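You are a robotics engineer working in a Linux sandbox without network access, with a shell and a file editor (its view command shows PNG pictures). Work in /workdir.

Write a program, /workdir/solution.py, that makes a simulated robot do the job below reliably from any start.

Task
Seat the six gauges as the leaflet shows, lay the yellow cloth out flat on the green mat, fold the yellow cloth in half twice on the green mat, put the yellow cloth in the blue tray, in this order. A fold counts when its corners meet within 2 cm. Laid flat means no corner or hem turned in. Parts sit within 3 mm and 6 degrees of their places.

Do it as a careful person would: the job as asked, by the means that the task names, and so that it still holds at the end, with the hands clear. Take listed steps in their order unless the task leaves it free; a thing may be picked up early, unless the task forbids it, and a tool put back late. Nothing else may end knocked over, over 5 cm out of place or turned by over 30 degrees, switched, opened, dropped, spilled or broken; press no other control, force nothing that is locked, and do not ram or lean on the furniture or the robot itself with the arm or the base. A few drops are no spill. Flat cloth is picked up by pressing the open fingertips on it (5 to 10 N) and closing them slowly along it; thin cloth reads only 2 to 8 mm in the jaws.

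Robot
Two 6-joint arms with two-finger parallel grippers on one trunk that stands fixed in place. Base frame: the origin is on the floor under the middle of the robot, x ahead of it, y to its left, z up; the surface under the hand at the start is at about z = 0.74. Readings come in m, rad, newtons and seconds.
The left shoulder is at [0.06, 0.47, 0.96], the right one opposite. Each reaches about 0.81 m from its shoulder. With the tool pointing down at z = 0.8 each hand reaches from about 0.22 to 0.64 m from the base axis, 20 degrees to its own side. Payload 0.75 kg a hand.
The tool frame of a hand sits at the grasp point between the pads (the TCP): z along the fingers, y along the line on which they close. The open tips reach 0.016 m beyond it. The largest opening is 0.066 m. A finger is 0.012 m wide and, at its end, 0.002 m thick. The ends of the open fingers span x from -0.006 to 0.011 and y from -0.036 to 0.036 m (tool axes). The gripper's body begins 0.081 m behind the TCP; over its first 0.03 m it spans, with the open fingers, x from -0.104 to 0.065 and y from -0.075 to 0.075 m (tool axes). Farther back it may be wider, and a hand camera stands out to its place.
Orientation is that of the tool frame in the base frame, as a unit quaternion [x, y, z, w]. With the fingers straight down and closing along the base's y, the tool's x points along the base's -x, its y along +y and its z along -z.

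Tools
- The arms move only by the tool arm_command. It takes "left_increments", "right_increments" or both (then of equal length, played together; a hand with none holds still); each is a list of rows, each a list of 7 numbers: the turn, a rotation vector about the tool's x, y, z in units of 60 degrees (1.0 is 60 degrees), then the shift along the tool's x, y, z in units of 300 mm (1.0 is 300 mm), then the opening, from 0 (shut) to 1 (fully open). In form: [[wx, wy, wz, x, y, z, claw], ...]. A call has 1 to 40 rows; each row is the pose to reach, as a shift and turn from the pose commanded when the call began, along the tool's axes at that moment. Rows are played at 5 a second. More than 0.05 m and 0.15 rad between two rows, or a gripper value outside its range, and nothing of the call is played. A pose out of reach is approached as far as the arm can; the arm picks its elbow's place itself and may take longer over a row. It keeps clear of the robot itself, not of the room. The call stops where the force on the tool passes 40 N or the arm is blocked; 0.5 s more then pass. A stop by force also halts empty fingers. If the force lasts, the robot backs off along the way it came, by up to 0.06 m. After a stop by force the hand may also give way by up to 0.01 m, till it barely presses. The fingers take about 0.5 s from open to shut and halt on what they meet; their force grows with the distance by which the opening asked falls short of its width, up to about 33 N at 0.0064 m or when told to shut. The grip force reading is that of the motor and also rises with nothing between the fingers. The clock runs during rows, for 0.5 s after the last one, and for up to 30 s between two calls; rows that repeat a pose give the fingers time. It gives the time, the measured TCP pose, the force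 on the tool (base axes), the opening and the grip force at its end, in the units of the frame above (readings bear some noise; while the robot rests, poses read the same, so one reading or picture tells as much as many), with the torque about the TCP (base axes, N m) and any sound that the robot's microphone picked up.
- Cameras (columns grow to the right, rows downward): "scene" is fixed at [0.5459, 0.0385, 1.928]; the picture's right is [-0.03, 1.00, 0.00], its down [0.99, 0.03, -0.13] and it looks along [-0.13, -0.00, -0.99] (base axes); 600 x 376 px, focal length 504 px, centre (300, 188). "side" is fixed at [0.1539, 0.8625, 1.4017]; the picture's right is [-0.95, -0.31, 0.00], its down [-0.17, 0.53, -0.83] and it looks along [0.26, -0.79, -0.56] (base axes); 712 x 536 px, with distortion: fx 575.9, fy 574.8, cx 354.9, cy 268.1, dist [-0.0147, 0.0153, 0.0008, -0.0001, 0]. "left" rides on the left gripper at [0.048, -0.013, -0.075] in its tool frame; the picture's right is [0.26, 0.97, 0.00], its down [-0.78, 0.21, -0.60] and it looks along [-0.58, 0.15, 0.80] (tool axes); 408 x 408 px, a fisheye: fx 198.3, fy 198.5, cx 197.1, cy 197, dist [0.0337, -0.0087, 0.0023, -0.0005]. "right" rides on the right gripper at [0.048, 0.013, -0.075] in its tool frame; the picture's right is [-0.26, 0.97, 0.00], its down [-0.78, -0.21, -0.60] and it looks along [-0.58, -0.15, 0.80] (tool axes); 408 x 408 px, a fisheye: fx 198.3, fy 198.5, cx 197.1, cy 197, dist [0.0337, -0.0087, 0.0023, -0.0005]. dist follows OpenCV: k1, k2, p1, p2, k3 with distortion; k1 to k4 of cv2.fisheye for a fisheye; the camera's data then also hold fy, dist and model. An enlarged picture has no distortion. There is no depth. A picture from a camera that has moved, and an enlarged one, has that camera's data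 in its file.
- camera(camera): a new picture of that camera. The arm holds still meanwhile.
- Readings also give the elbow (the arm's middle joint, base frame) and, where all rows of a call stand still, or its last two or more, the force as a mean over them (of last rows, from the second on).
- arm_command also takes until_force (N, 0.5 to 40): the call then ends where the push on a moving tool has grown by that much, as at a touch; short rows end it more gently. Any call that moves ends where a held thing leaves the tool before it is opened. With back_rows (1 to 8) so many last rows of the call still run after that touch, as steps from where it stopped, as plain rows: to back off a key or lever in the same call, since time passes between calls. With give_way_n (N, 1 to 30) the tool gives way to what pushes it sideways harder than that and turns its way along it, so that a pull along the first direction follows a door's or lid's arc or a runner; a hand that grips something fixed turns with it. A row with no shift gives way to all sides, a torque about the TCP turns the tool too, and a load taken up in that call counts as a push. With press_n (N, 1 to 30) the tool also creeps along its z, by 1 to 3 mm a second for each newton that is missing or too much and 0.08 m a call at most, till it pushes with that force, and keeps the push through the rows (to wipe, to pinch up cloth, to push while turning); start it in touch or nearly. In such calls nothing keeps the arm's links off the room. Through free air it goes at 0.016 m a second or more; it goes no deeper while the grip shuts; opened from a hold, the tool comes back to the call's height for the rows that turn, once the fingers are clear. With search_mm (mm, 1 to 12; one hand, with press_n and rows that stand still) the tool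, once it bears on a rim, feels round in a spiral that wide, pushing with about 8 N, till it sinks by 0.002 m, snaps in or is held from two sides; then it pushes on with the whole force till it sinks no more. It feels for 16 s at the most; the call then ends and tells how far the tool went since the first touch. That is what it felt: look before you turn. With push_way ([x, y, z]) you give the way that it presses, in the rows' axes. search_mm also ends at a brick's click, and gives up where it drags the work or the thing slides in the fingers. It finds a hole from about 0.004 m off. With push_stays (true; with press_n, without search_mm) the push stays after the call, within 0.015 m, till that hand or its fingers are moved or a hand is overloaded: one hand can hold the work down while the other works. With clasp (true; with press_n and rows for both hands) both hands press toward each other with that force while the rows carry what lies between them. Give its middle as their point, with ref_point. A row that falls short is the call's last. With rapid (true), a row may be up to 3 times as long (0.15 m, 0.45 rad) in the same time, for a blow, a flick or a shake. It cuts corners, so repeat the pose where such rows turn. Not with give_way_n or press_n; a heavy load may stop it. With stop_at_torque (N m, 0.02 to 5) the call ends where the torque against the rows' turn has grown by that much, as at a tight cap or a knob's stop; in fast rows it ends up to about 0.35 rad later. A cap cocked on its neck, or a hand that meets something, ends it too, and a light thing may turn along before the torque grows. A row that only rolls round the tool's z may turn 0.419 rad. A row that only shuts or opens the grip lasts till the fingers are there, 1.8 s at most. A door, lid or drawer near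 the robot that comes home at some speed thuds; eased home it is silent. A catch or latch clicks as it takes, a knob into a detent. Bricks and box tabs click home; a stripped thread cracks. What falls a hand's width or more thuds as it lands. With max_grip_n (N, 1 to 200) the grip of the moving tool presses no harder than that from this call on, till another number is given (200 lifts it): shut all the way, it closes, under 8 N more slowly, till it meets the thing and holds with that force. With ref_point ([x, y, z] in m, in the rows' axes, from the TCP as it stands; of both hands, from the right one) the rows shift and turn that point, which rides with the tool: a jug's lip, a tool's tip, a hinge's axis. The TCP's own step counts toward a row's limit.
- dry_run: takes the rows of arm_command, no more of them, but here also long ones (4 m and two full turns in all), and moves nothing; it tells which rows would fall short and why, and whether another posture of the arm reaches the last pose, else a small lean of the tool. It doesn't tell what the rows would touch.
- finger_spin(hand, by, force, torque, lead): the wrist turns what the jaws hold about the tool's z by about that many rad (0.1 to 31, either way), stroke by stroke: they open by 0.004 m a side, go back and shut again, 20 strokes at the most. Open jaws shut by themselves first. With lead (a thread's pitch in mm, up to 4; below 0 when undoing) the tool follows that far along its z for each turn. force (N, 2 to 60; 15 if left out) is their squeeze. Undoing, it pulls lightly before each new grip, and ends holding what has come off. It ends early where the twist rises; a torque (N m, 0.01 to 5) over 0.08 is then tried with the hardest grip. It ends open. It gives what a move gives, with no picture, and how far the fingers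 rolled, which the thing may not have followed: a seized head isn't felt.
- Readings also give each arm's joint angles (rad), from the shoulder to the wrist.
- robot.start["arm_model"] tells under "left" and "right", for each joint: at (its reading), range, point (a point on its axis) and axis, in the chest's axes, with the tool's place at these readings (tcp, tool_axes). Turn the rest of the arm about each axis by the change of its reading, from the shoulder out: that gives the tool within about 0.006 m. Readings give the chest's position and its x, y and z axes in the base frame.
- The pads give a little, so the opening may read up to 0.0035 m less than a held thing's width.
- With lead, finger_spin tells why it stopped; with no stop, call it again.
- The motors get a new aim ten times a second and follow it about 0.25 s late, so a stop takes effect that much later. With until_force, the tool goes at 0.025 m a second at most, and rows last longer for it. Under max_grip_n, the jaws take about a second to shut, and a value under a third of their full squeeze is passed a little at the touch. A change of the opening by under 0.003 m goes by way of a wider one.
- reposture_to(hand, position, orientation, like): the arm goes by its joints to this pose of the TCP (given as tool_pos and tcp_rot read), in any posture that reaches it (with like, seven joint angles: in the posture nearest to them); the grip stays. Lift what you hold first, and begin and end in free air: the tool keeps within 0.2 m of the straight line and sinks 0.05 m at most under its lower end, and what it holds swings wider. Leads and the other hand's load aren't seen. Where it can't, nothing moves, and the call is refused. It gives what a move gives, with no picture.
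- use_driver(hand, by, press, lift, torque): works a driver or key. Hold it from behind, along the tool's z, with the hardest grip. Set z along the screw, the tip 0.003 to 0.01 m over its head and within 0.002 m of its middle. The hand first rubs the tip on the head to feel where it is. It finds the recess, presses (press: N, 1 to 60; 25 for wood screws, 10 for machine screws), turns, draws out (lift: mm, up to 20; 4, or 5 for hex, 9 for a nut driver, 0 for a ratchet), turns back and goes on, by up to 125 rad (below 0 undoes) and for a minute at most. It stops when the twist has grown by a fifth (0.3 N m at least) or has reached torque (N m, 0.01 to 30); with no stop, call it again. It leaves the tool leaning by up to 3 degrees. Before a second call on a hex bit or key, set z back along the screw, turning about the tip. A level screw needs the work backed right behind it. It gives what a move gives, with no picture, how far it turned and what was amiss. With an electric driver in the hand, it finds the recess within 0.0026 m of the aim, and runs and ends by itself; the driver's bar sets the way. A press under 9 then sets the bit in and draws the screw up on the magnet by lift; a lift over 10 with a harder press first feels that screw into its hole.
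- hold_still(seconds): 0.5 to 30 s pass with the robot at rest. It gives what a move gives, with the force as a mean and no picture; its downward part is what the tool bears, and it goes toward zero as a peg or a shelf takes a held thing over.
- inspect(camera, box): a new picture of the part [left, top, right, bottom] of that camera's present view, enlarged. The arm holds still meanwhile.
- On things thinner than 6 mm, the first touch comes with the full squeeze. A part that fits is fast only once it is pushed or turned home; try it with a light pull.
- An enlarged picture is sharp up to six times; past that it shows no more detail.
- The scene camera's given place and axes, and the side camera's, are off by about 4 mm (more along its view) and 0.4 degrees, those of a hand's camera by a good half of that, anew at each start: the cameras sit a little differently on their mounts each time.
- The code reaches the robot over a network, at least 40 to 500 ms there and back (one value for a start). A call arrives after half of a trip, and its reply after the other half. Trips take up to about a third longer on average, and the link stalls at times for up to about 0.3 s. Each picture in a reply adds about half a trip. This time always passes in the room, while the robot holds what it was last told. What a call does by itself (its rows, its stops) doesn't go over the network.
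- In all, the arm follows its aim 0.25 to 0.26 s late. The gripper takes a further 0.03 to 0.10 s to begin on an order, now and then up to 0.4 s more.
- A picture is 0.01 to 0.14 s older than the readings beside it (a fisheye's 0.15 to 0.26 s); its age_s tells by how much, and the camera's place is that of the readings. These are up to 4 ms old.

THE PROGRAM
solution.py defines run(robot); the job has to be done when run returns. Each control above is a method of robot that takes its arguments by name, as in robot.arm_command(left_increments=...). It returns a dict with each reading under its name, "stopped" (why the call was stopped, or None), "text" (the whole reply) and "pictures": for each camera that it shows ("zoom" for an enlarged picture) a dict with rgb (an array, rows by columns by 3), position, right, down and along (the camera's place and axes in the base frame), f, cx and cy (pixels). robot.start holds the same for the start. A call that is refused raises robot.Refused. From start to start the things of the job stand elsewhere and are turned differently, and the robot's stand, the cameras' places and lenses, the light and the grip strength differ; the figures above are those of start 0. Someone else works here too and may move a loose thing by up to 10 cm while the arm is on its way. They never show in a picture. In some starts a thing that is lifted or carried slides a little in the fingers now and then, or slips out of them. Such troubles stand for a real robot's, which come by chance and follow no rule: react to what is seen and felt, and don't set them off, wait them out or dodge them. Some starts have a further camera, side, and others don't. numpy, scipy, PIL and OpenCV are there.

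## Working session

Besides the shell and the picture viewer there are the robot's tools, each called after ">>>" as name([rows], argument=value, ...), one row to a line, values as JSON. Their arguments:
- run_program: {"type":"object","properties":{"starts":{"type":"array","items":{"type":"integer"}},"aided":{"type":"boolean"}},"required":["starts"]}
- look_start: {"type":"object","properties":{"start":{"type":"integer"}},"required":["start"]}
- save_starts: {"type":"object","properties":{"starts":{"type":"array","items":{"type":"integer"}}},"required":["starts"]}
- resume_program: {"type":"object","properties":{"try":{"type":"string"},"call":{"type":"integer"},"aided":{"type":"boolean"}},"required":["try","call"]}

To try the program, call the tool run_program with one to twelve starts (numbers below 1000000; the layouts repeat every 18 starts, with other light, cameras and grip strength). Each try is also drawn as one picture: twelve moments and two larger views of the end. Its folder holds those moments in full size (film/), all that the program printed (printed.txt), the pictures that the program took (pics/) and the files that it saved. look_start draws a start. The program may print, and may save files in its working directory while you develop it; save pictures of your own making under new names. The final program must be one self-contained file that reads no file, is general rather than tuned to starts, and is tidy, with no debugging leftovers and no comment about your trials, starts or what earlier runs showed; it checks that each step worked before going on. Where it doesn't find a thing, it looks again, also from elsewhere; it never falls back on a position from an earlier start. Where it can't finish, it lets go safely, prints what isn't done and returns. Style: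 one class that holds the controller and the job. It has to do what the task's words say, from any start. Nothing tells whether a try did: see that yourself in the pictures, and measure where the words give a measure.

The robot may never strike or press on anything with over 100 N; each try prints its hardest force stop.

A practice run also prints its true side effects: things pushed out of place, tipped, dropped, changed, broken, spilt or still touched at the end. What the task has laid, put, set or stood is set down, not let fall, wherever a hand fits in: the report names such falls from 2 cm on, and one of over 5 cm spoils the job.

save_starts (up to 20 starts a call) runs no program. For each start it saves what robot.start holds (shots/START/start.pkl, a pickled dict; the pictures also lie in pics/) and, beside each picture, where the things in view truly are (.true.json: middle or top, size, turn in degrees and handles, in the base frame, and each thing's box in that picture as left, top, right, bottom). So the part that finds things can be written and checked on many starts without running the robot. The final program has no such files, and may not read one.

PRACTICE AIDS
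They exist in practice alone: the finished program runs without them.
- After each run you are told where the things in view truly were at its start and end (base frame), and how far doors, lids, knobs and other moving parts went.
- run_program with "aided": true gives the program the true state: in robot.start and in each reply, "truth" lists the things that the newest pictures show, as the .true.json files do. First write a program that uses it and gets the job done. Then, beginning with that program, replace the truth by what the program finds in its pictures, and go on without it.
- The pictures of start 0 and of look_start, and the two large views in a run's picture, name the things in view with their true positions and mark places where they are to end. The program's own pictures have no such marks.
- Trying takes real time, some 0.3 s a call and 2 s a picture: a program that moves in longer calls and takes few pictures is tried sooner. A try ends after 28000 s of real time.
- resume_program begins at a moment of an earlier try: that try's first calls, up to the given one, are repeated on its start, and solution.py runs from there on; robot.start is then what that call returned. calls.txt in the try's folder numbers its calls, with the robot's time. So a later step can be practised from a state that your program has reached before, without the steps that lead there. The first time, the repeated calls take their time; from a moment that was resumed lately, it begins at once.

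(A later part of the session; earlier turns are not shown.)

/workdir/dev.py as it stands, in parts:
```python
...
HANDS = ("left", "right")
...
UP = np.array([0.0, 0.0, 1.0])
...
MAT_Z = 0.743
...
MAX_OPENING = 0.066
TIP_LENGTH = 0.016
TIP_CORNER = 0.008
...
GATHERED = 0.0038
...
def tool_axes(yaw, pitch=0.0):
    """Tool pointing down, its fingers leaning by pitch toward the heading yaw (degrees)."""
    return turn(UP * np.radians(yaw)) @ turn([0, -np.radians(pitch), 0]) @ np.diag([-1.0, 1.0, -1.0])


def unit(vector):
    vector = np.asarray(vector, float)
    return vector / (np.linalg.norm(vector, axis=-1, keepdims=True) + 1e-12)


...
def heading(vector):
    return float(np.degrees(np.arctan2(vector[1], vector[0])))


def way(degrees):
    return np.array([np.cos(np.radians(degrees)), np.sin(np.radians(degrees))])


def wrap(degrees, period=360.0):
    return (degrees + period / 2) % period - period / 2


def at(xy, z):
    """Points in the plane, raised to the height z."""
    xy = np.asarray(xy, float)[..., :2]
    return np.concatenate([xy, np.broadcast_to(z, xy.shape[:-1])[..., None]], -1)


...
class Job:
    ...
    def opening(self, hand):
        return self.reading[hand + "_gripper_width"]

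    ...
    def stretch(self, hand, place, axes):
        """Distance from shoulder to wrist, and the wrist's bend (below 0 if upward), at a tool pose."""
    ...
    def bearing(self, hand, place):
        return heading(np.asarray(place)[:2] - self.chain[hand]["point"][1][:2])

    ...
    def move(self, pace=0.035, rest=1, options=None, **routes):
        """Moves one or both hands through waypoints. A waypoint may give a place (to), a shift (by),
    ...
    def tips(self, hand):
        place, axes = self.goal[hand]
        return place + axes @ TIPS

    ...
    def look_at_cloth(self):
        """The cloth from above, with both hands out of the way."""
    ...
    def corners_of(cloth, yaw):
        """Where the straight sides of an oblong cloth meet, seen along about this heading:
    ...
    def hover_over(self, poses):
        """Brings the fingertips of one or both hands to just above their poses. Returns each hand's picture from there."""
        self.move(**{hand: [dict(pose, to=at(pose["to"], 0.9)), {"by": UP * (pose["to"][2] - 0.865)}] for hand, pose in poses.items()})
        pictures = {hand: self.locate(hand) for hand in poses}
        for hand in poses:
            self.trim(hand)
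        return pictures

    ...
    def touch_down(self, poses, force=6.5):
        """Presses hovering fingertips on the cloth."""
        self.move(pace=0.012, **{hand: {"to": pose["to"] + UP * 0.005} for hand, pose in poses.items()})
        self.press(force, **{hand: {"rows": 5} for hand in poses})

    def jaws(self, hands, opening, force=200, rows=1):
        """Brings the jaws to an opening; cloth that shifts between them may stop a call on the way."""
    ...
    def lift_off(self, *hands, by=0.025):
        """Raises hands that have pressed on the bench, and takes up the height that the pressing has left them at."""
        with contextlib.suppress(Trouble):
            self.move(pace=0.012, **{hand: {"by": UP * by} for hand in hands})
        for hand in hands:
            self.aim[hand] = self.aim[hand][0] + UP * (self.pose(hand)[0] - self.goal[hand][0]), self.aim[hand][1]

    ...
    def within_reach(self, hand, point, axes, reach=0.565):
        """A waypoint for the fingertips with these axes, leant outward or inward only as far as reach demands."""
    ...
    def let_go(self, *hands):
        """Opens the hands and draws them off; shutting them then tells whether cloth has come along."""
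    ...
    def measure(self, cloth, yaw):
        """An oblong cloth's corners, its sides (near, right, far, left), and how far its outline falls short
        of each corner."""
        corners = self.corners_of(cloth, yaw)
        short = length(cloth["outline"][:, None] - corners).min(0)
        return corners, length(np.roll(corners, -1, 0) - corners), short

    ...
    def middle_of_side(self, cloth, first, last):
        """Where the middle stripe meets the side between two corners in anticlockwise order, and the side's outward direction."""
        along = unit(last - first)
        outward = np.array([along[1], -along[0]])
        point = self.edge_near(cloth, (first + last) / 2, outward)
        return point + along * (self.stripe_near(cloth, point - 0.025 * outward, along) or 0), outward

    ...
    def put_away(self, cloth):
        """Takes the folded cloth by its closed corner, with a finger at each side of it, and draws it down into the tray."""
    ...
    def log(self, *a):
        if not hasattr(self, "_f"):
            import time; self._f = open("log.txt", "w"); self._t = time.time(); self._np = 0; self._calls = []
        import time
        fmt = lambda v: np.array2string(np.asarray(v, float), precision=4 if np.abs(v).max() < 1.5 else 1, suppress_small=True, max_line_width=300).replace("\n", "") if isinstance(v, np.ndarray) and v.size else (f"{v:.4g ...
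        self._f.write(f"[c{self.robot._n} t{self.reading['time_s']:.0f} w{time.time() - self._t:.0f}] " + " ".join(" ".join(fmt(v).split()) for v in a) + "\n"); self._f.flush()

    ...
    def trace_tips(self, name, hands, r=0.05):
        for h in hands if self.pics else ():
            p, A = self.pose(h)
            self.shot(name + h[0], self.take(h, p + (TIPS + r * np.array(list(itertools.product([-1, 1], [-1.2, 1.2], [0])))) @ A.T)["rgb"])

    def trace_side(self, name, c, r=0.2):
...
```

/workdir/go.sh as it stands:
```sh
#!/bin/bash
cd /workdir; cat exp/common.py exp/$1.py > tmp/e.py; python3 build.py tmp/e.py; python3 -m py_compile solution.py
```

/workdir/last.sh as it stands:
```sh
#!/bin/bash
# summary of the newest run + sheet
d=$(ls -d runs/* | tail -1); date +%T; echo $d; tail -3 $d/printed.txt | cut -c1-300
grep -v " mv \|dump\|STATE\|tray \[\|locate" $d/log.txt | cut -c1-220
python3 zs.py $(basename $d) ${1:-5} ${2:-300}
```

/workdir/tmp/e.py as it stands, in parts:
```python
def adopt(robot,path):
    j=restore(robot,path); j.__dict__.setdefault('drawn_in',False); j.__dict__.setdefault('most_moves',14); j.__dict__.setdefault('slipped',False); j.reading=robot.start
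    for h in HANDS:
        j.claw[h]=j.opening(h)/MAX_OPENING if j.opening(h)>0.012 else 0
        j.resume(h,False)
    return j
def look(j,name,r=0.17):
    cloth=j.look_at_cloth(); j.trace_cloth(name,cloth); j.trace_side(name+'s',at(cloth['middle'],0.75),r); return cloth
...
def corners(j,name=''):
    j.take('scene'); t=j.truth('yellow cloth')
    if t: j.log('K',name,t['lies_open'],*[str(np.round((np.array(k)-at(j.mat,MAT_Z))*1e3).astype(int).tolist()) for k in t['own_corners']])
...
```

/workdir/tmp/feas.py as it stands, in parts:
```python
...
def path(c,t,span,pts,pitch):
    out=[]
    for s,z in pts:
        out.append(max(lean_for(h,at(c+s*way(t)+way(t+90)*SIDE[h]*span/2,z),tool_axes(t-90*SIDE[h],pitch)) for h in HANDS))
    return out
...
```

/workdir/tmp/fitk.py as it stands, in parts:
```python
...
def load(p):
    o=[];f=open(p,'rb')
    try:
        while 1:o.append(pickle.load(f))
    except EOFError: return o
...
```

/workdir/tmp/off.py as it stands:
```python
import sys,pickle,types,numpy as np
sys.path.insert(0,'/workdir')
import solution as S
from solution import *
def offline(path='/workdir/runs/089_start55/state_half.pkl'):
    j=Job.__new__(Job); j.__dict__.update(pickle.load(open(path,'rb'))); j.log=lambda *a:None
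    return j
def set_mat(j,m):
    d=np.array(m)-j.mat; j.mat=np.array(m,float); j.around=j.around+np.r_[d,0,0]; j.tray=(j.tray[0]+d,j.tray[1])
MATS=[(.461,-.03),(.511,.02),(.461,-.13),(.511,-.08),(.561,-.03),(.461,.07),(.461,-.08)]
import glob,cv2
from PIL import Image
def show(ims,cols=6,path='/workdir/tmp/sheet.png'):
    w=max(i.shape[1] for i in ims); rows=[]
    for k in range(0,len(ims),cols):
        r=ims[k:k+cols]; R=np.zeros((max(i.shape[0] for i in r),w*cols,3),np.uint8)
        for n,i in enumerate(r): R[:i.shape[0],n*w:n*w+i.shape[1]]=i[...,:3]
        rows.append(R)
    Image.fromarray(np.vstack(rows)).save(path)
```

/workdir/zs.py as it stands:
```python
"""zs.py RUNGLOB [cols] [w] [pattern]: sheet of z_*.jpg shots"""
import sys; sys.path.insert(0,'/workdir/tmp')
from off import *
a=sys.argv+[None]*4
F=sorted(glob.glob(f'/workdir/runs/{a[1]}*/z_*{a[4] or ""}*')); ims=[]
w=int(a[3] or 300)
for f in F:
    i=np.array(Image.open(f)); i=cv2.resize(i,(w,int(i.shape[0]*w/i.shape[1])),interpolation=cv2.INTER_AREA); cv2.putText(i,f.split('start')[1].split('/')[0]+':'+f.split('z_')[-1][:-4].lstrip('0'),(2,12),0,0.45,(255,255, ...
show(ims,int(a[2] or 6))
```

View /workdir/tmp/sheet.png

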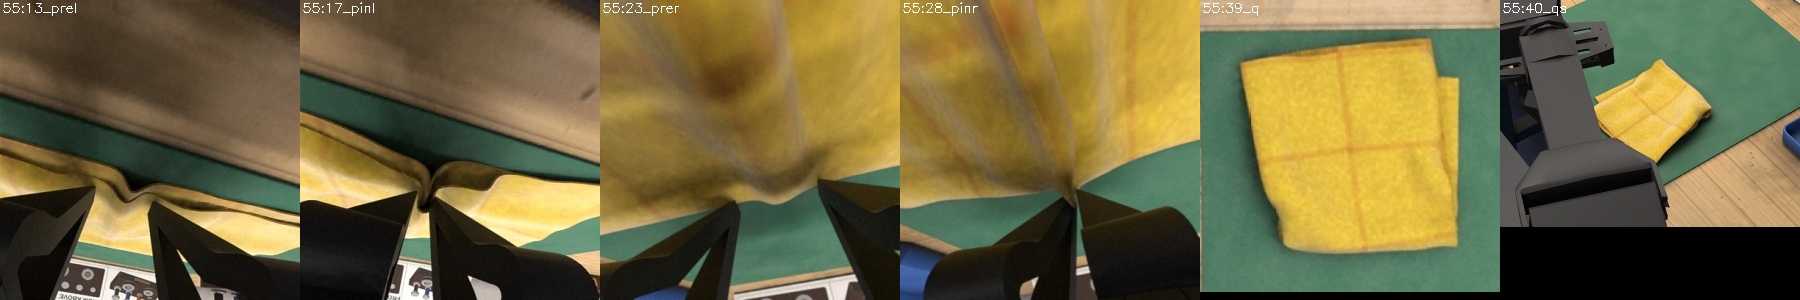

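```bash
cd /workdir && for r in 099 100 101 102 103 104 105 106 107 108 109 110; do echo == $r; grep "PINCH\|K \|TRUE" runs/${r}_*/log.txt | grep -v "0.51 0.7\|K half" | cut -c1-130|tail -5; done; sed -n '/def fold_again/,/def put_away/p' tmp/p6_flip_version.py | head -60; python3 - <<'EOF'
import sys; sys.path.insert(0,'/workdir/tmp')
from off import *
ims=[]
for r in '099 101 102 103 104 105 106 107 108 109 110'.split():
    F=sorted(glob.glob(f'/workdir/runs/{r}_*/z_*_q.jpg'))
    if F:
        i=np.array(Image.open(F[-1])); cv2.putText(i,r,(2,12),0,0.45,(255,255,255),1); ims.append(i)
show(ims,6)
EOF
```

```text
== 099
[c33 t587 w83] PINCH l2.3mm/3N
[c36 t590 w93] K up 0.31 [-147, -150, 1] [-146, -144, 3] [-150, -35, 115] [-150, -34, 115]
[c39 t594 w102] K down 0.24 [-147, -150, 1] [-152, -147, 1] [-152, -146, 20] [-152, -150, 17]
[c47 t605 w115] TRUE 0.24 0.778 gaps [ 6. 9. 4. 11. 6. 6.] z [ 2. 1. 10. 5.]
[c49 t605 w116] K quarter 0.24 [-147, -150, 2] [-152, -146, 1] [-151, -152, 10] [-149, -150, 5]
== 100
[c10 t620 w23] PINCH r4.6mm/4N
[c23 t647 w66] TRUE 0.23 0.788 gaps [ 9. 20. 16. 21. 15. 9.] z [ 7. 2. 21. 15.]
[c25 t647 w67] K tray 0.23 [45, -404, 7] [51, -408, 2] [50, -417, 21] [56, -413, 15]
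== 101
== 102
== 103
== 104
[c10 t586 w17] PINCH l2.6mm/3N
[c19 t603 w38] TRUE 0.36 0.776 gaps [ 2. 18. 272. 17. 273. 274.] z [ 1. 2. 18. 11.]
[c20 t603 w39] K quarter 0.36 [-149, -146, 1] [-147, -147, 2] [-153, -148, 18] [-155, 126, 11]
== 105
[c11 t589 w23] PINCH l2.6mm/3N
[c20 t606 w44] TRUE 0.26 0.789 gaps [ 2. 16. 29. 15. 31. 32.] z [ 1. 2. 16. 8.]
[c21 t606 w44] K quarter 0.26 [-147, -148, 1] [-146, -150, 2] [-142, -151, 16] [-146, -120, 8]
== 106
[c10 t586 w18] PINCH l2.6mm/3N
[c19 t602 w42] TRUE 0.25 0.773 gaps [ 5. 27. 16. 24. 16. 18.] z [ 1. 2. 25. 12.]
[c20 t602 w43] K quarter 0.25 [-148, -148, 1] [-146, -152, 2] [-148, -160, 25] [-159, -153, 12]
== 107
[c70 t685 w144] TRUE 0.42 0.784 gaps [ 23. 248. 249. 260. 261. 16.] z [ 2. 19. 14. 1.]
== 108
[c36 t641 w94] PINCH r5.9mm/4N
[c49 t664 w140] TRUE 0.17 0.794 gaps [ 4. 38. 22. 36. 21. 16.] z [ 2. 2. 36. 23.]
[c51 t664 w141] K tray 0.17 [49, -411, 2] [50, -415, 2] [49, -427, 36] [52, -418, 23]
[c56 t682 w161] TRUE 0.19 0.775 gaps [ 4. 14. 11. 15. 9. 12.] z [ 2. 2. 14. 11.]
[c58 t682 w162] K traypat 0.19 [60, -417, 2] [63, -420, 2] [55, -422, 14] [66, -420, 11]
== 109
[c11 t588 w20] PINCH l4.3mm/2N
[c16 t594 w34] K down 0.23 [-152, -145, 1] [-150, -147, 1] [-132, -130, 24] [-133, -131, 14]
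[c23 t605 w49] TRUE 0.26 0.777 gaps [ 3. 70. 49. 71. 50. 45.] z [ 1. 2. 19. 33.]
== 110
[c11 t586 w15] PINCH l4.0mm/2N
[c16 t592 w33] K down 0.22 [-150, -146, 1] [-148, -149, 2] [-146, -125, 25] [-144, -133, 6]
[c23 t603 w48] TRUE 0.23 0.776 gaps [ 4. 29. 11. 31. 14. 24.] z [ 1. 1. 27. 8.]
    def fold_again(self, cloth):
        """Takes both hem corners at one end of the strip, and turns them over onto those at the other end."""
        hand, corners = self.folding_hand(), self.corners_of(cloth, 0)
        side, yaw = SIDE[hand], heading(corners[0] - corners[1]) - 90
        start, end = corners[:2] if hand == "left" else corners[1::-1]
        pose = self.plan_straddle(hand, start, yaw - 45 * side)
        start, end = start + STRADDLE_DEPTH * way(yaw - 45 * side), end + 0.015 * way(yaw + 45 * side)
        route = [self.within_reach(hand, at(start + part * (end - start), MAT_Z + height),
                                   turn(UP * np.pi / 2 * side * turned) @ pose["axes"], LONG_REACH)
                 for part, height, turned in TURN_OVER_CURVE]
        self.pinch({hand: pose}, LIGHT_GRIP)
        self.move(pace=0.02, **{hand: route})
        self.check_hold(hand)
        self.let_go(hand)

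    def put_away(self, cloth):
```

View /workdir/tmp/sheet.png

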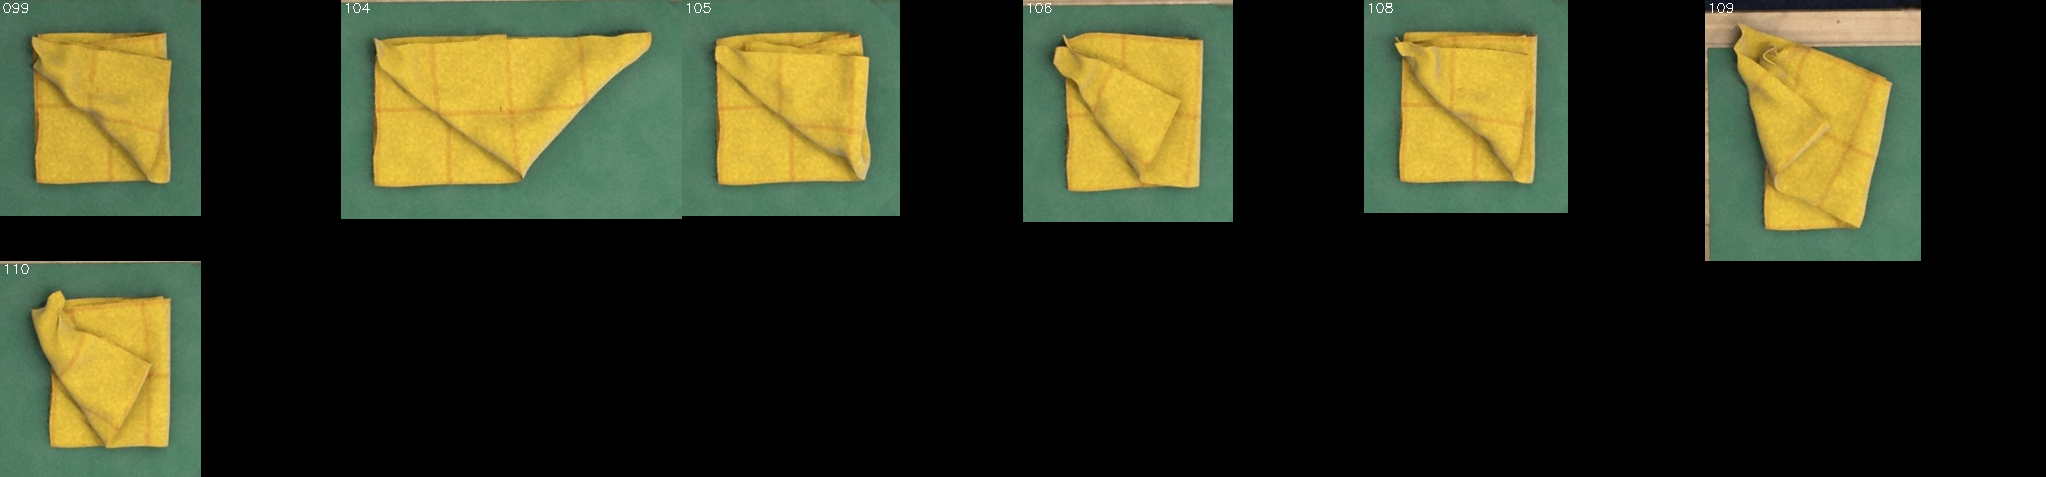

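```bash
cd /workdir && sed -n '1,/END CONSTANTS/p' tmp/p6_flip_version.py; sed -n '/def plan_straddle/,/def fold_again/p;/def pat/,/def [a-oq-z]/p' tmp/p6_flip_version.py; sed -n '/^def run/,$p' runs/099_start55/solution.py; for r in 099 104 105 106 108 109 110; do echo $r $(grep "^STRADDLE\|^TURN_OVER" runs/${r}_*/solution.py); done;  python3 - <<'EOF'
import sys; sys.path.insert(0,'/workdir/tmp')
from off import *
ims=[]
for r in '099 104 105 106 109 110'.split():
  for p in ('prel','pinl'):
    F=sorted(glob.glob(f'/workdir/runs/{r}_*/z_*_{p}.jpg'))
    if F:
        i=cv2.resize(np.array(Image.open(F[-1])),(300,300)); cv2.putText(i,r,(2,12),0,0.45,(255,255,255),1); ims.append(i)
show(ims,6)
EOF
```

```text
#BEGIN CONSTANTS
STRADDLE_DEPTH = 0.025
HEM_STEP = 0.007
LONG_REACH = 0.577
DRAPE_CURVE = ((0.17, 0.152, 0), (0.15, 0.122, 0), (0.08, 0.092, -10), (0.035, 0.047, -20), (0, 0.013, -30))
TURN_OVER_CURVE = ((0.12, 0.055, 0.1), (0.33, 0.11, 0.35), (0.6, 0.11, 0.6), (0.82, 0.065, 0.85), (0.96, 0.03, 1), (1, 0.012, 1))
TRAY_CURVE = ((0.1, 0.27), (0.1, 0.215), (0.07, 0.175), (0.005, 0.115), (-0.05, 0.06), (-0.085, 0.022))
#END CONSTANTS
    def plan_straddle(self, hand, corner, inward):
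        """A pinch that takes all layers at a corner: the fingers stand upright on the bench, one at each side of it."""
        point = at(corner + STRADDLE_DEPTH * way(inward), MAT_Z)
        bearing = self.bearing(hand, point)
        pose = self.within_reach(hand, point, tool_axes(bearing + wrap(inward - bearing, 180)), LONG_REACH)
        return dict(pose, claw=1.0, inward=0.003 * way(inward))

    def pat(self, hand, points):
    def pat(self, hand, points):
        """Presses folded cloth down at these points, with the fingertips a little apart."""
        """Presses folded cloth down at these points, with the fingertips a little apart."""
        route = []
        route = []
        for point in points:
        for point in points:
            pose = self.within_reach(hand, at(point, MAT_Z + 0.002), tool_axes(self.bearing(hand, point)))
            pose = self.within_reach(hand, at(point, MAT_Z + 0.002), tool_axes(self.bearing(hand, point)))
            above = dict(pose, to=pose["to"] + UP * 0.055, claw=0.3)
            above = dict(pose, to=pose["to"] + UP * 0.055, claw=0.3)
            route += [above, dict(pose, rows=5), {"rows": 2}, above]
            route += [above, dict(pose, rows=5), {"rows": 2}, above]
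        self.reach_over(hand, route[0]["to"], route[0]["axes"], 0.3)
        self.reach_over(hand, route[0]["to"], route[0]["axes"], 0.3)
        self.move(pace=0.025, **{hand: route})
        self.move(pace=0.025, **{hand: route})


    def fold_again(self, cloth):
    def fold_again(self, cloth):
def run(robot):
    j=adopt(robot,'/workdir/runs/078_start55/state_b1.pkl')
    drape_out(j,j.look_at_cloth()); j.pics=True; c=look(j,'h'); corners(j,'half'); j.save_state('half')
    flip(j,c,'left')
099
104 TURN_OVER_CURVE = ((0.12, 0.055, 0.1), (0.33, 0.11, 0.35), (0.6, 0.11, 0.6), (0.82, 0.065, 0.85), (0.96, 0.03, 1), (1, 0.012, 1))
105 TURN_OVER_CURVE = ((0.12, 0.055, 0.1), (0.33, 0.11, 0.35), (0.6, 0.11, 0.6), (0.82, 0.065, 0.85), (0.96, 0.03, 1), (1, 0.012, 1))
106 TURN_OVER_CURVE = ((0.12, 0.055, 0.1), (0.33, 0.11, 0.35), (0.6, 0.11, 0.6), (0.82, 0.065, 0.85), (0.96, 0.03, 1), (1, 0.012, 1))
108 STRADDLE_DEPTH = 0.025 TURN_OVER_CURVE = ((0.12, 0.055, 0.1), (0.33, 0.11, 0.35), (0.6, 0.11, 0.6), (0.82, 0.065, 0.85), (0.96, 0.03, 1), (1, 0.012, 1))
109 STRADDLE_DEPTH = 0.025 TURN_OVER_CURVE = ((0.12, 0.055, 0.1), (0.33, 0.11, 0.35), (0.6, 0.11, 0.6), (0.82, 0.065, 0.85), (0.96, 0.03, 1), (1, 0.012, 1))
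110 STRADDLE_DEPTH = 0.025 TURN_OVER_CURVE = ((0.12, 0.055, 0.1), (0.33, 0.11, 0.35), (0.6, 0.11, 0.6), (0.82, 0.065, 0.85), (0.96, 0.03, 1), (1, 0.012, 1))
```

View /workdir/tmp/sheet.png

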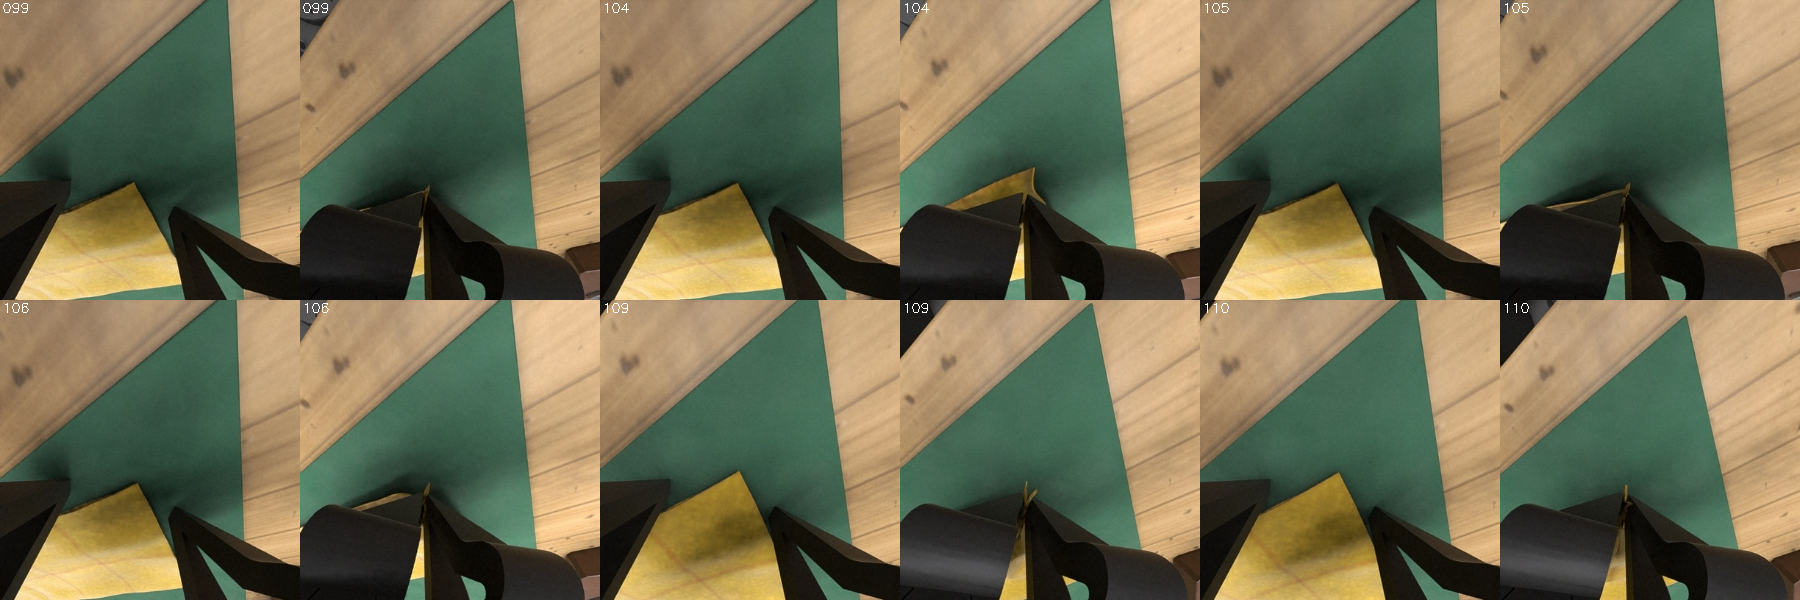

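```bash
cd /workdir && cat > exp/e57.py <<'EOF'
def jog(j,c,v):
    k=j.corners_of(c,0); inward=unit(k[2]-k[0]); across=np.array([-inward[1],inward[0]])
    rel=(c['outline']-k[0])@np.array([inward,across]).T
    top=rel[:,0].min()
    for depth in np.arange(v['depth'],0,-0.002):
        cut=rel[rel[:,0]<top+depth+0.004,1]
        if np.ptp(cut)<v['width']: break
    j.log('JOG',depth,np.ptp(cut))
    point=k[0]+(top+depth)*inward+(cut.min()+cut.max())/2*across
    pose=dict(j.within_reach('left',at(point,MAT_Z),tool_axes(heading(inward),v['pitch'])),claw=1.0)
    N={'left':pose}
    j.hover_over(N); j.touch_down(N); j.trace_tips('pre',N)
    j.jaws(N,v['close'],rows=6); j.trace_tips('s1',N); corners(j,'shut')
    j.move(rest=1,left={"claw":0.8,"rows":3})
    j.lift_off('left',by=0.04)
def run(robot):
    import json
    v=json.load(open('/workdir/tmp/variant.json'))
    j=adopt(robot,'/workdir/runs/'+v['state']); j.pics=True
    c=j.look_at_cloth()
    for _ in range(2):
        jog(j,c,v)
        c=look(j,'q',0.12); corners(j,'quarter'); j.log(*j.measure(c,0)[1:])
    j.put_away(c)
    c=look(j,'t',0.12); corners(j,'tray'); j.log(*j.measure(c,0)[1:])
EOF
echo '{"state":"119_start55/state_quarter.pkl","close":0.014,"depth":0.03,"width":0.08,"pitch":10}' > tmp/variant.json && ./go.sh e57; tail -1 runs/119_start55/calls.txt
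```

```text
375 658.4 s camera
```

>>> resume_program(try="119_start55", call=375, aided=true)

```text
start 55: the program ran to its end; ended at 739 s after 56 calls; force stops 0; side effects: none; picture: runs/120_start55/film.png
truly, at the start (base frame, m): green plug gauge middle [0.341, 0.231, 0.778], turned -74.0 degrees; orange plug gauge middle [0.33, 0.326, 0.778], turned -102.0 degrees; blue plug gauge middle [0.43, 0.564, 0.778], turned 67.0 degrees; black plug gauge middle [0.47, 0.445, 0.778], turned -1.0 degrees; small ring gauge middle [0.372, 0.417, 0.748], turned -155.0 degrees; large ring gauge middle [0.526, 0.507, 0.75], turned 5.0 degrees; yellow cloth middle [0.414, -0.378, 0.759], its own corners [[0.354, -0.329, 0.765], [0.393, -0.428, 0.742], [0.354, -0.422, 0.741], [0.449, -0.274, 0.741]], 19% lying open; green mat top [0.511, 0.02, 0.743], turned 90.0 degrees; cloth tray top [0.636, -0.315, 0.744], turned -90.0 degrees; gauge stand middle [0.586, 0.355, 0.762], turned -90.0 degrees; blue tray middle [0.636, -0.315, 0.755], turned -90.0 degrees
truly, at the end (base frame, m): green plug gauge middle [0.614, 0.43, 0.792], turned 6.0 degrees; orange plug gauge middle [0.615, 0.382, 0.792], turned -141.0 degrees; blue plug gauge middle [0.616, 0.331, 0.792], turned 80.0 degrees; black plug gauge middle [0.617, 0.279, 0.792], turned -47.0 degrees; small ring gauge middle [0.56, 0.4, 0.778], turned -152.0 degrees; large ring gauge middle [0.561, 0.308, 0.78], turned -27.0 degrees; yellow cloth middle [0.641, -0.312, 0.76], its own corners [[0.571, -0.235, 0.745], [0.596, -0.233, 0.745], [0.59, -0.243, 0.749], [0.565, -0.25, 0.745]], 21% lying open; green mat top [0.511, 0.02, 0.743], turned 90.0 degrees; cloth tray top [0.636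, -0.315, 0.744], turned -90.0 degrees
```

```bash
cd /workdir && ./last.sh 7 260 | grep -v " stripe "
```

```text
09:27:28
runs/120_start55
[c2 t658 w1] JOG 0.022 0.0786
[c11 t671 w22] K shut 0.23 [-165, -26, 19] [-164, -42, 29] [-164, -39, 1] [-170, -33, 3]
[c16 t679 w33] CLOTH q area 0.2387 rect [146.5 160.8] 9 mid [-0.1002 -0.081 ]
[c16 t679 w33] TRUE 0.25 0.773 gaps [14. 17. 17. 22. 19. 12.] z [11. 20. 1. 1.]
[c18 t679 w35] K quarter 0.25 [-170, -20, 11] [-172, -30, 20] [-161, -31, 1] [-173, -33, 1]
[c18 t679 w35] [0.1417 0.1634 0.1439 0.1419] [0.0025 0.0065 0.0141 0.0023]
[c18 t679 w35] JOG 0.028 0.07806
[c26 t691 w55] K shut 0.23 [-167, -31, 31] [-177, -40, 34] [-160, -44, 14] [-170, -35, 8]
[c31 t698 w63] CLOTH q area 0.2274 rect [146.1 161.2] 10 mid [-0.1013 -0.0817]
[c31 t698 w63] TRUE 0.24 0.778 gaps [14. 29. 17. 33. 21. 24.] z [15. 25. 11. 5.]
[c33 t698 w64] K quarter 0.24 [-174, -21, 15] [-178, -30, 25] [-149, -35, 11] [-172, -34, 5]
[c33 t698 w64] [0.1245 0.1668 0.1502 0.137 ] [0.0071 0.0077 0.0173 0.0059]
[c41 t714 w83] PINCH r4.6mm/4N
[c46 t722 w100] K hanging 0.12 [6, -242, 66] [0, -215, 92] [18, -217, 76] [8, -247, 65]
[c54 t738 w119] CLOTH t area 0.1883 rect [147.9 151.8] 1 mid [ 0.1326 -0.3313]
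[c54 t738 w119] TRUE 0.21 0.786 gaps [25. 21. 16. 12. 35. 26.] z [2. 2. 6. 2.]
[c56 t738 w120] K tray 0.21 [63, -260, 2] [88, -258, 2] [82, -268, 6] [57, -275, 2]
[c56 t738 w120] [0.1535 0.1293 0.1136 0.1456] [0.0157 0.0072 0.0196 0.0077]
```

View /workdir/tmp/sheet.png

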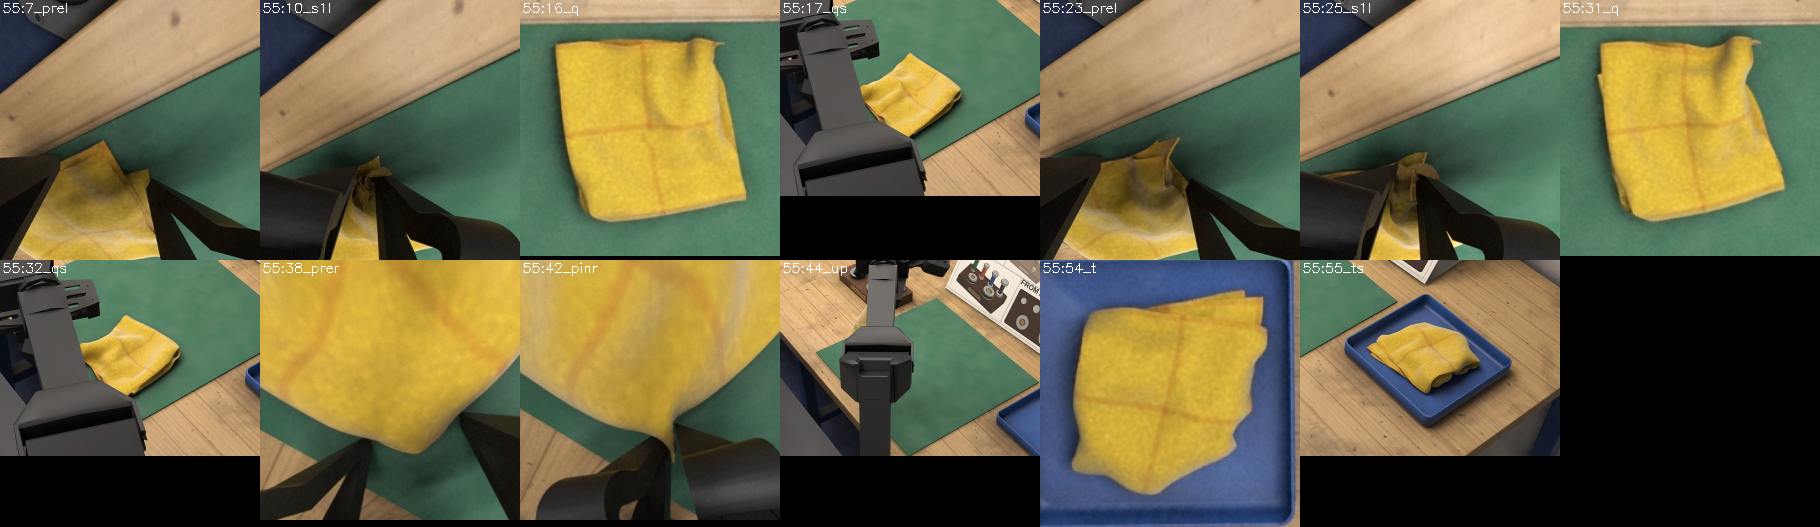

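```bash
cd /workdir && cat > exp/e58.py <<'EOF'
def curl_pose(j,hand,edge,outward,opening,least):
    point=at(edge-(opening/2-0.007)*outward,MAT_Z)
    yaw=j.bearing(hand,point); yaw+=wrap(heading(outward)+90-yaw,180)
    for pitch in range(least,46,2):
        axes=tool_axes(yaw,pitch); place=point-axes@[TIP_CORNER-0.005,0,TIP_LENGTH]
        if j.stretch(hand,place,axes)[0]<0.56: return {"to":place,"axes":axes,"claw":opening/MAX_OPENING}
def plan_q(j,cloth,v):
    k=j.corners_of(cloth,0)
    (hem, near), (crease, far) = j.middle_of_side(cloth, *k[:2]), j.middle_of_side(cloth, *k[2:])
    yaw = heading(far - near); bias=j.stripe_bias[1]*way(yaw+90)
    poses={"left":curl_pose(j,"left",hem-bias,near,v['open'],v['least']),"right":curl_pose(j,"right",crease-bias,far,v['open'],v['least'])}
    sweep=v['open']/2-0.003
    shifts={"left":at(-sweep*near,0),"right":at(-sweep*far,0)}
    ends={h:dict(p,to=p["to"]+shifts[h]) for h,p in poses.items()}
    return poses,shifts,ends
def run(robot):
    import json
    v=json.load(open('/workdir/tmp/variant.json'))
    j=adopt(robot,'/workdir/runs/'+v['state']); j.pics=True
    poses,shifts,ends=plan_q(j,j.look_at_cloth(),v)
    for h in HANDS:
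        P={h:poses[h]}
        j.hover_over(P); j.touch_down(P,9); j.trace_tips('pre',P)
        j.move(rest=2,options={"max_grip_n":200},**{h:{"by":shifts[h],"claw":GATHERED/MAX_OPENING,"rows":8}})
        j.trace_tips('s1',P)
        j.jaws(P,0,8); j.lift_off(h,by=0.035); j.log("PINCH",j.opening(h)); j.trace_tips('pin',P); corners(j,'pin')
        j.trace_side('s',at(j.tips(h),0.77),0.12)
        j.move(**{h:{"by":UP*0.09}}); corners(j,'up'); j.trace_side('s',at(j.tips(h),0.8),0.15)
        j.move(pace=0.02,**{h:{"by":-UP*0.105}}); j.let_go(h); c=look(j,'h'); corners(j,'after')
        break
EOF
echo '{"state":"115_start55/state_half0.pkl","open":0.044,"least":20}' > tmp/variant.json && ./go.sh e58; sed -n '319,321p' runs/115_start55/calls.txt
```

```text
319 574.0 s inspect
320 574.3 s camera
321 578.3 s arm_command
```

>>> resume_program(try="115_start55", call=320, aided=true)

```text
start 55: the program ran to its end; ended at 604 s after 27 calls; force stops 0; side effects: none; picture: runs/121_start55/film.png
truly, at the start (base frame, m): green plug gauge middle [0.341, 0.231, 0.778], turned -74.0 degrees; orange plug gauge middle [0.33, 0.326, 0.778], turned -102.0 degrees; blue plug gauge middle [0.43, 0.564, 0.778], turned 67.0 degrees; black plug gauge middle [0.47, 0.445, 0.778], turned -1.0 degrees; small ring gauge middle [0.372, 0.417, 0.748], turned -155.0 degrees; large ring gauge middle [0.526, 0.507, 0.75], turned 5.0 degrees; yellow cloth middle [0.414, -0.378, 0.759], its own corners [[0.354, -0.329, 0.765], [0.393, -0.428, 0.742], [0.354, -0.422, 0.741], [0.449, -0.274, 0.741]], 19% lying open; green mat top [0.511, 0.02, 0.743], turned 90.0 degrees; cloth tray top [0.636, -0.315, 0.744], turned -90.0 degrees; gauge stand middle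 [0.586, 0.355, 0.762], turned -90.0 degrees; blue tray middle [0.636, -0.315, 0.755], turned -90.0 degrees
truly, at the end (base frame, m): green plug gauge middle [0.614, 0.43, 0.792], turned 6.0 degrees; orange plug gauge middle [0.615, 0.382, 0.792], turned -141.0 degrees; blue plug gauge middle [0.616, 0.331, 0.792], turned 80.0 degrees; black plug gauge middle [0.617, 0.279, 0.792], turned -47.0 degrees; small ring gauge middle [0.56, 0.4, 0.778], turned -152.0 degrees; large ring gauge middle [0.561, 0.308, 0.78], turned -27.0 degrees; yellow cloth middle [0.399, -0.008, 0.753], its own corners [[0.343, -0.153, 0.744], [0.348, -0.03, 0.745], [0.344, 0.013, 0.756], [0.336, 0.117, 0.744]], 41% lying open; green mat top [0.511, 0.02, 0.743], turned 90.0 degrees; cloth tray top [0.636, -0.315, 0.744], turned -90.0 degrees
```

```bash
cd /workdir && ./last.sh 4 420 | grep -v " stripe "; grep " mv " $(ls -d runs/* | tail -1)/log.txt | cut -c1-150 | sed -n 2,8p
```

```text
09:32:54
runs/121_start55
[c11 t588 w22] PINCH 0.0096
[c13 t588 w24] K pin 0.47 [-165, -178, 1] [-162, -174, 3] [-178, 89, 2] [-173, 93, 1]
[c16 t590 w29] K up 0.38 [-165, -178, 1] [-163, -55, 6] [-175, -31, 35] [-172, 92, 1]
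[c25 t603 w43] CLOTH h area 0.3997 rect [137.2 292.9] 1 mid [-0.1068 -0.0339]
[c25 t603 w43] TRUE 0.41 0.8 gaps [123. 166. 270. 45. 147. 105.] z [ 1. 2. 13. 1.]
[c27 t603 w45] K after 0.41 [-165, -178, 1] [-160, -55, 2] [-164, -12, 13] [-172, 92, 1]
[c5 t581 w4] mv 4 l:[0.349,-0.003,0.766] e[-1.6,-2.2,1.8] F[-10,12,5] w43.9 g0.2
[c6 t582 w7] mv 5 l:[0.352,-0.007,0.763] e[1.3,-6.0,-1.1] F[-8,12,14] w43.6 g0.0 {'press_n': 9, 'push_way': [0.34202014332532665, 0.0, 0.9396926207849
[c8 t585 w14] mv 10 l:[0.364,-0.01,0.763] e[-5.1,-9.4,-0.8] F[-15,15,12] w9.6 g9.6 {'max_grip_n': 200}
[c10 t587 w19] mv 3 l:[0.365,-0.01,0.763] e[-4.9,-9.5,-0.8] F[-14,12,12] w9.6 g10.0 {'max_grip_n': 8}
[c11 t588 w22] mv 4 l:[0.368,-0.004,0.787] e[-1.2,-3.1,-12.2] F[5,-8,-8] w9.6 g10.1
[c15 t590 w28] mv 4 l:[0.369,-0.002,0.889] e[-0.3,-1.2,-0.5] F[-1,1,-8] w9.6 g9.6
[c18 t593 w33] mv 7 l:[0.367,-0.001,0.785] e[-2.0,-0.2,1.4] F[2,-2,5] w9.6 g10.0
```

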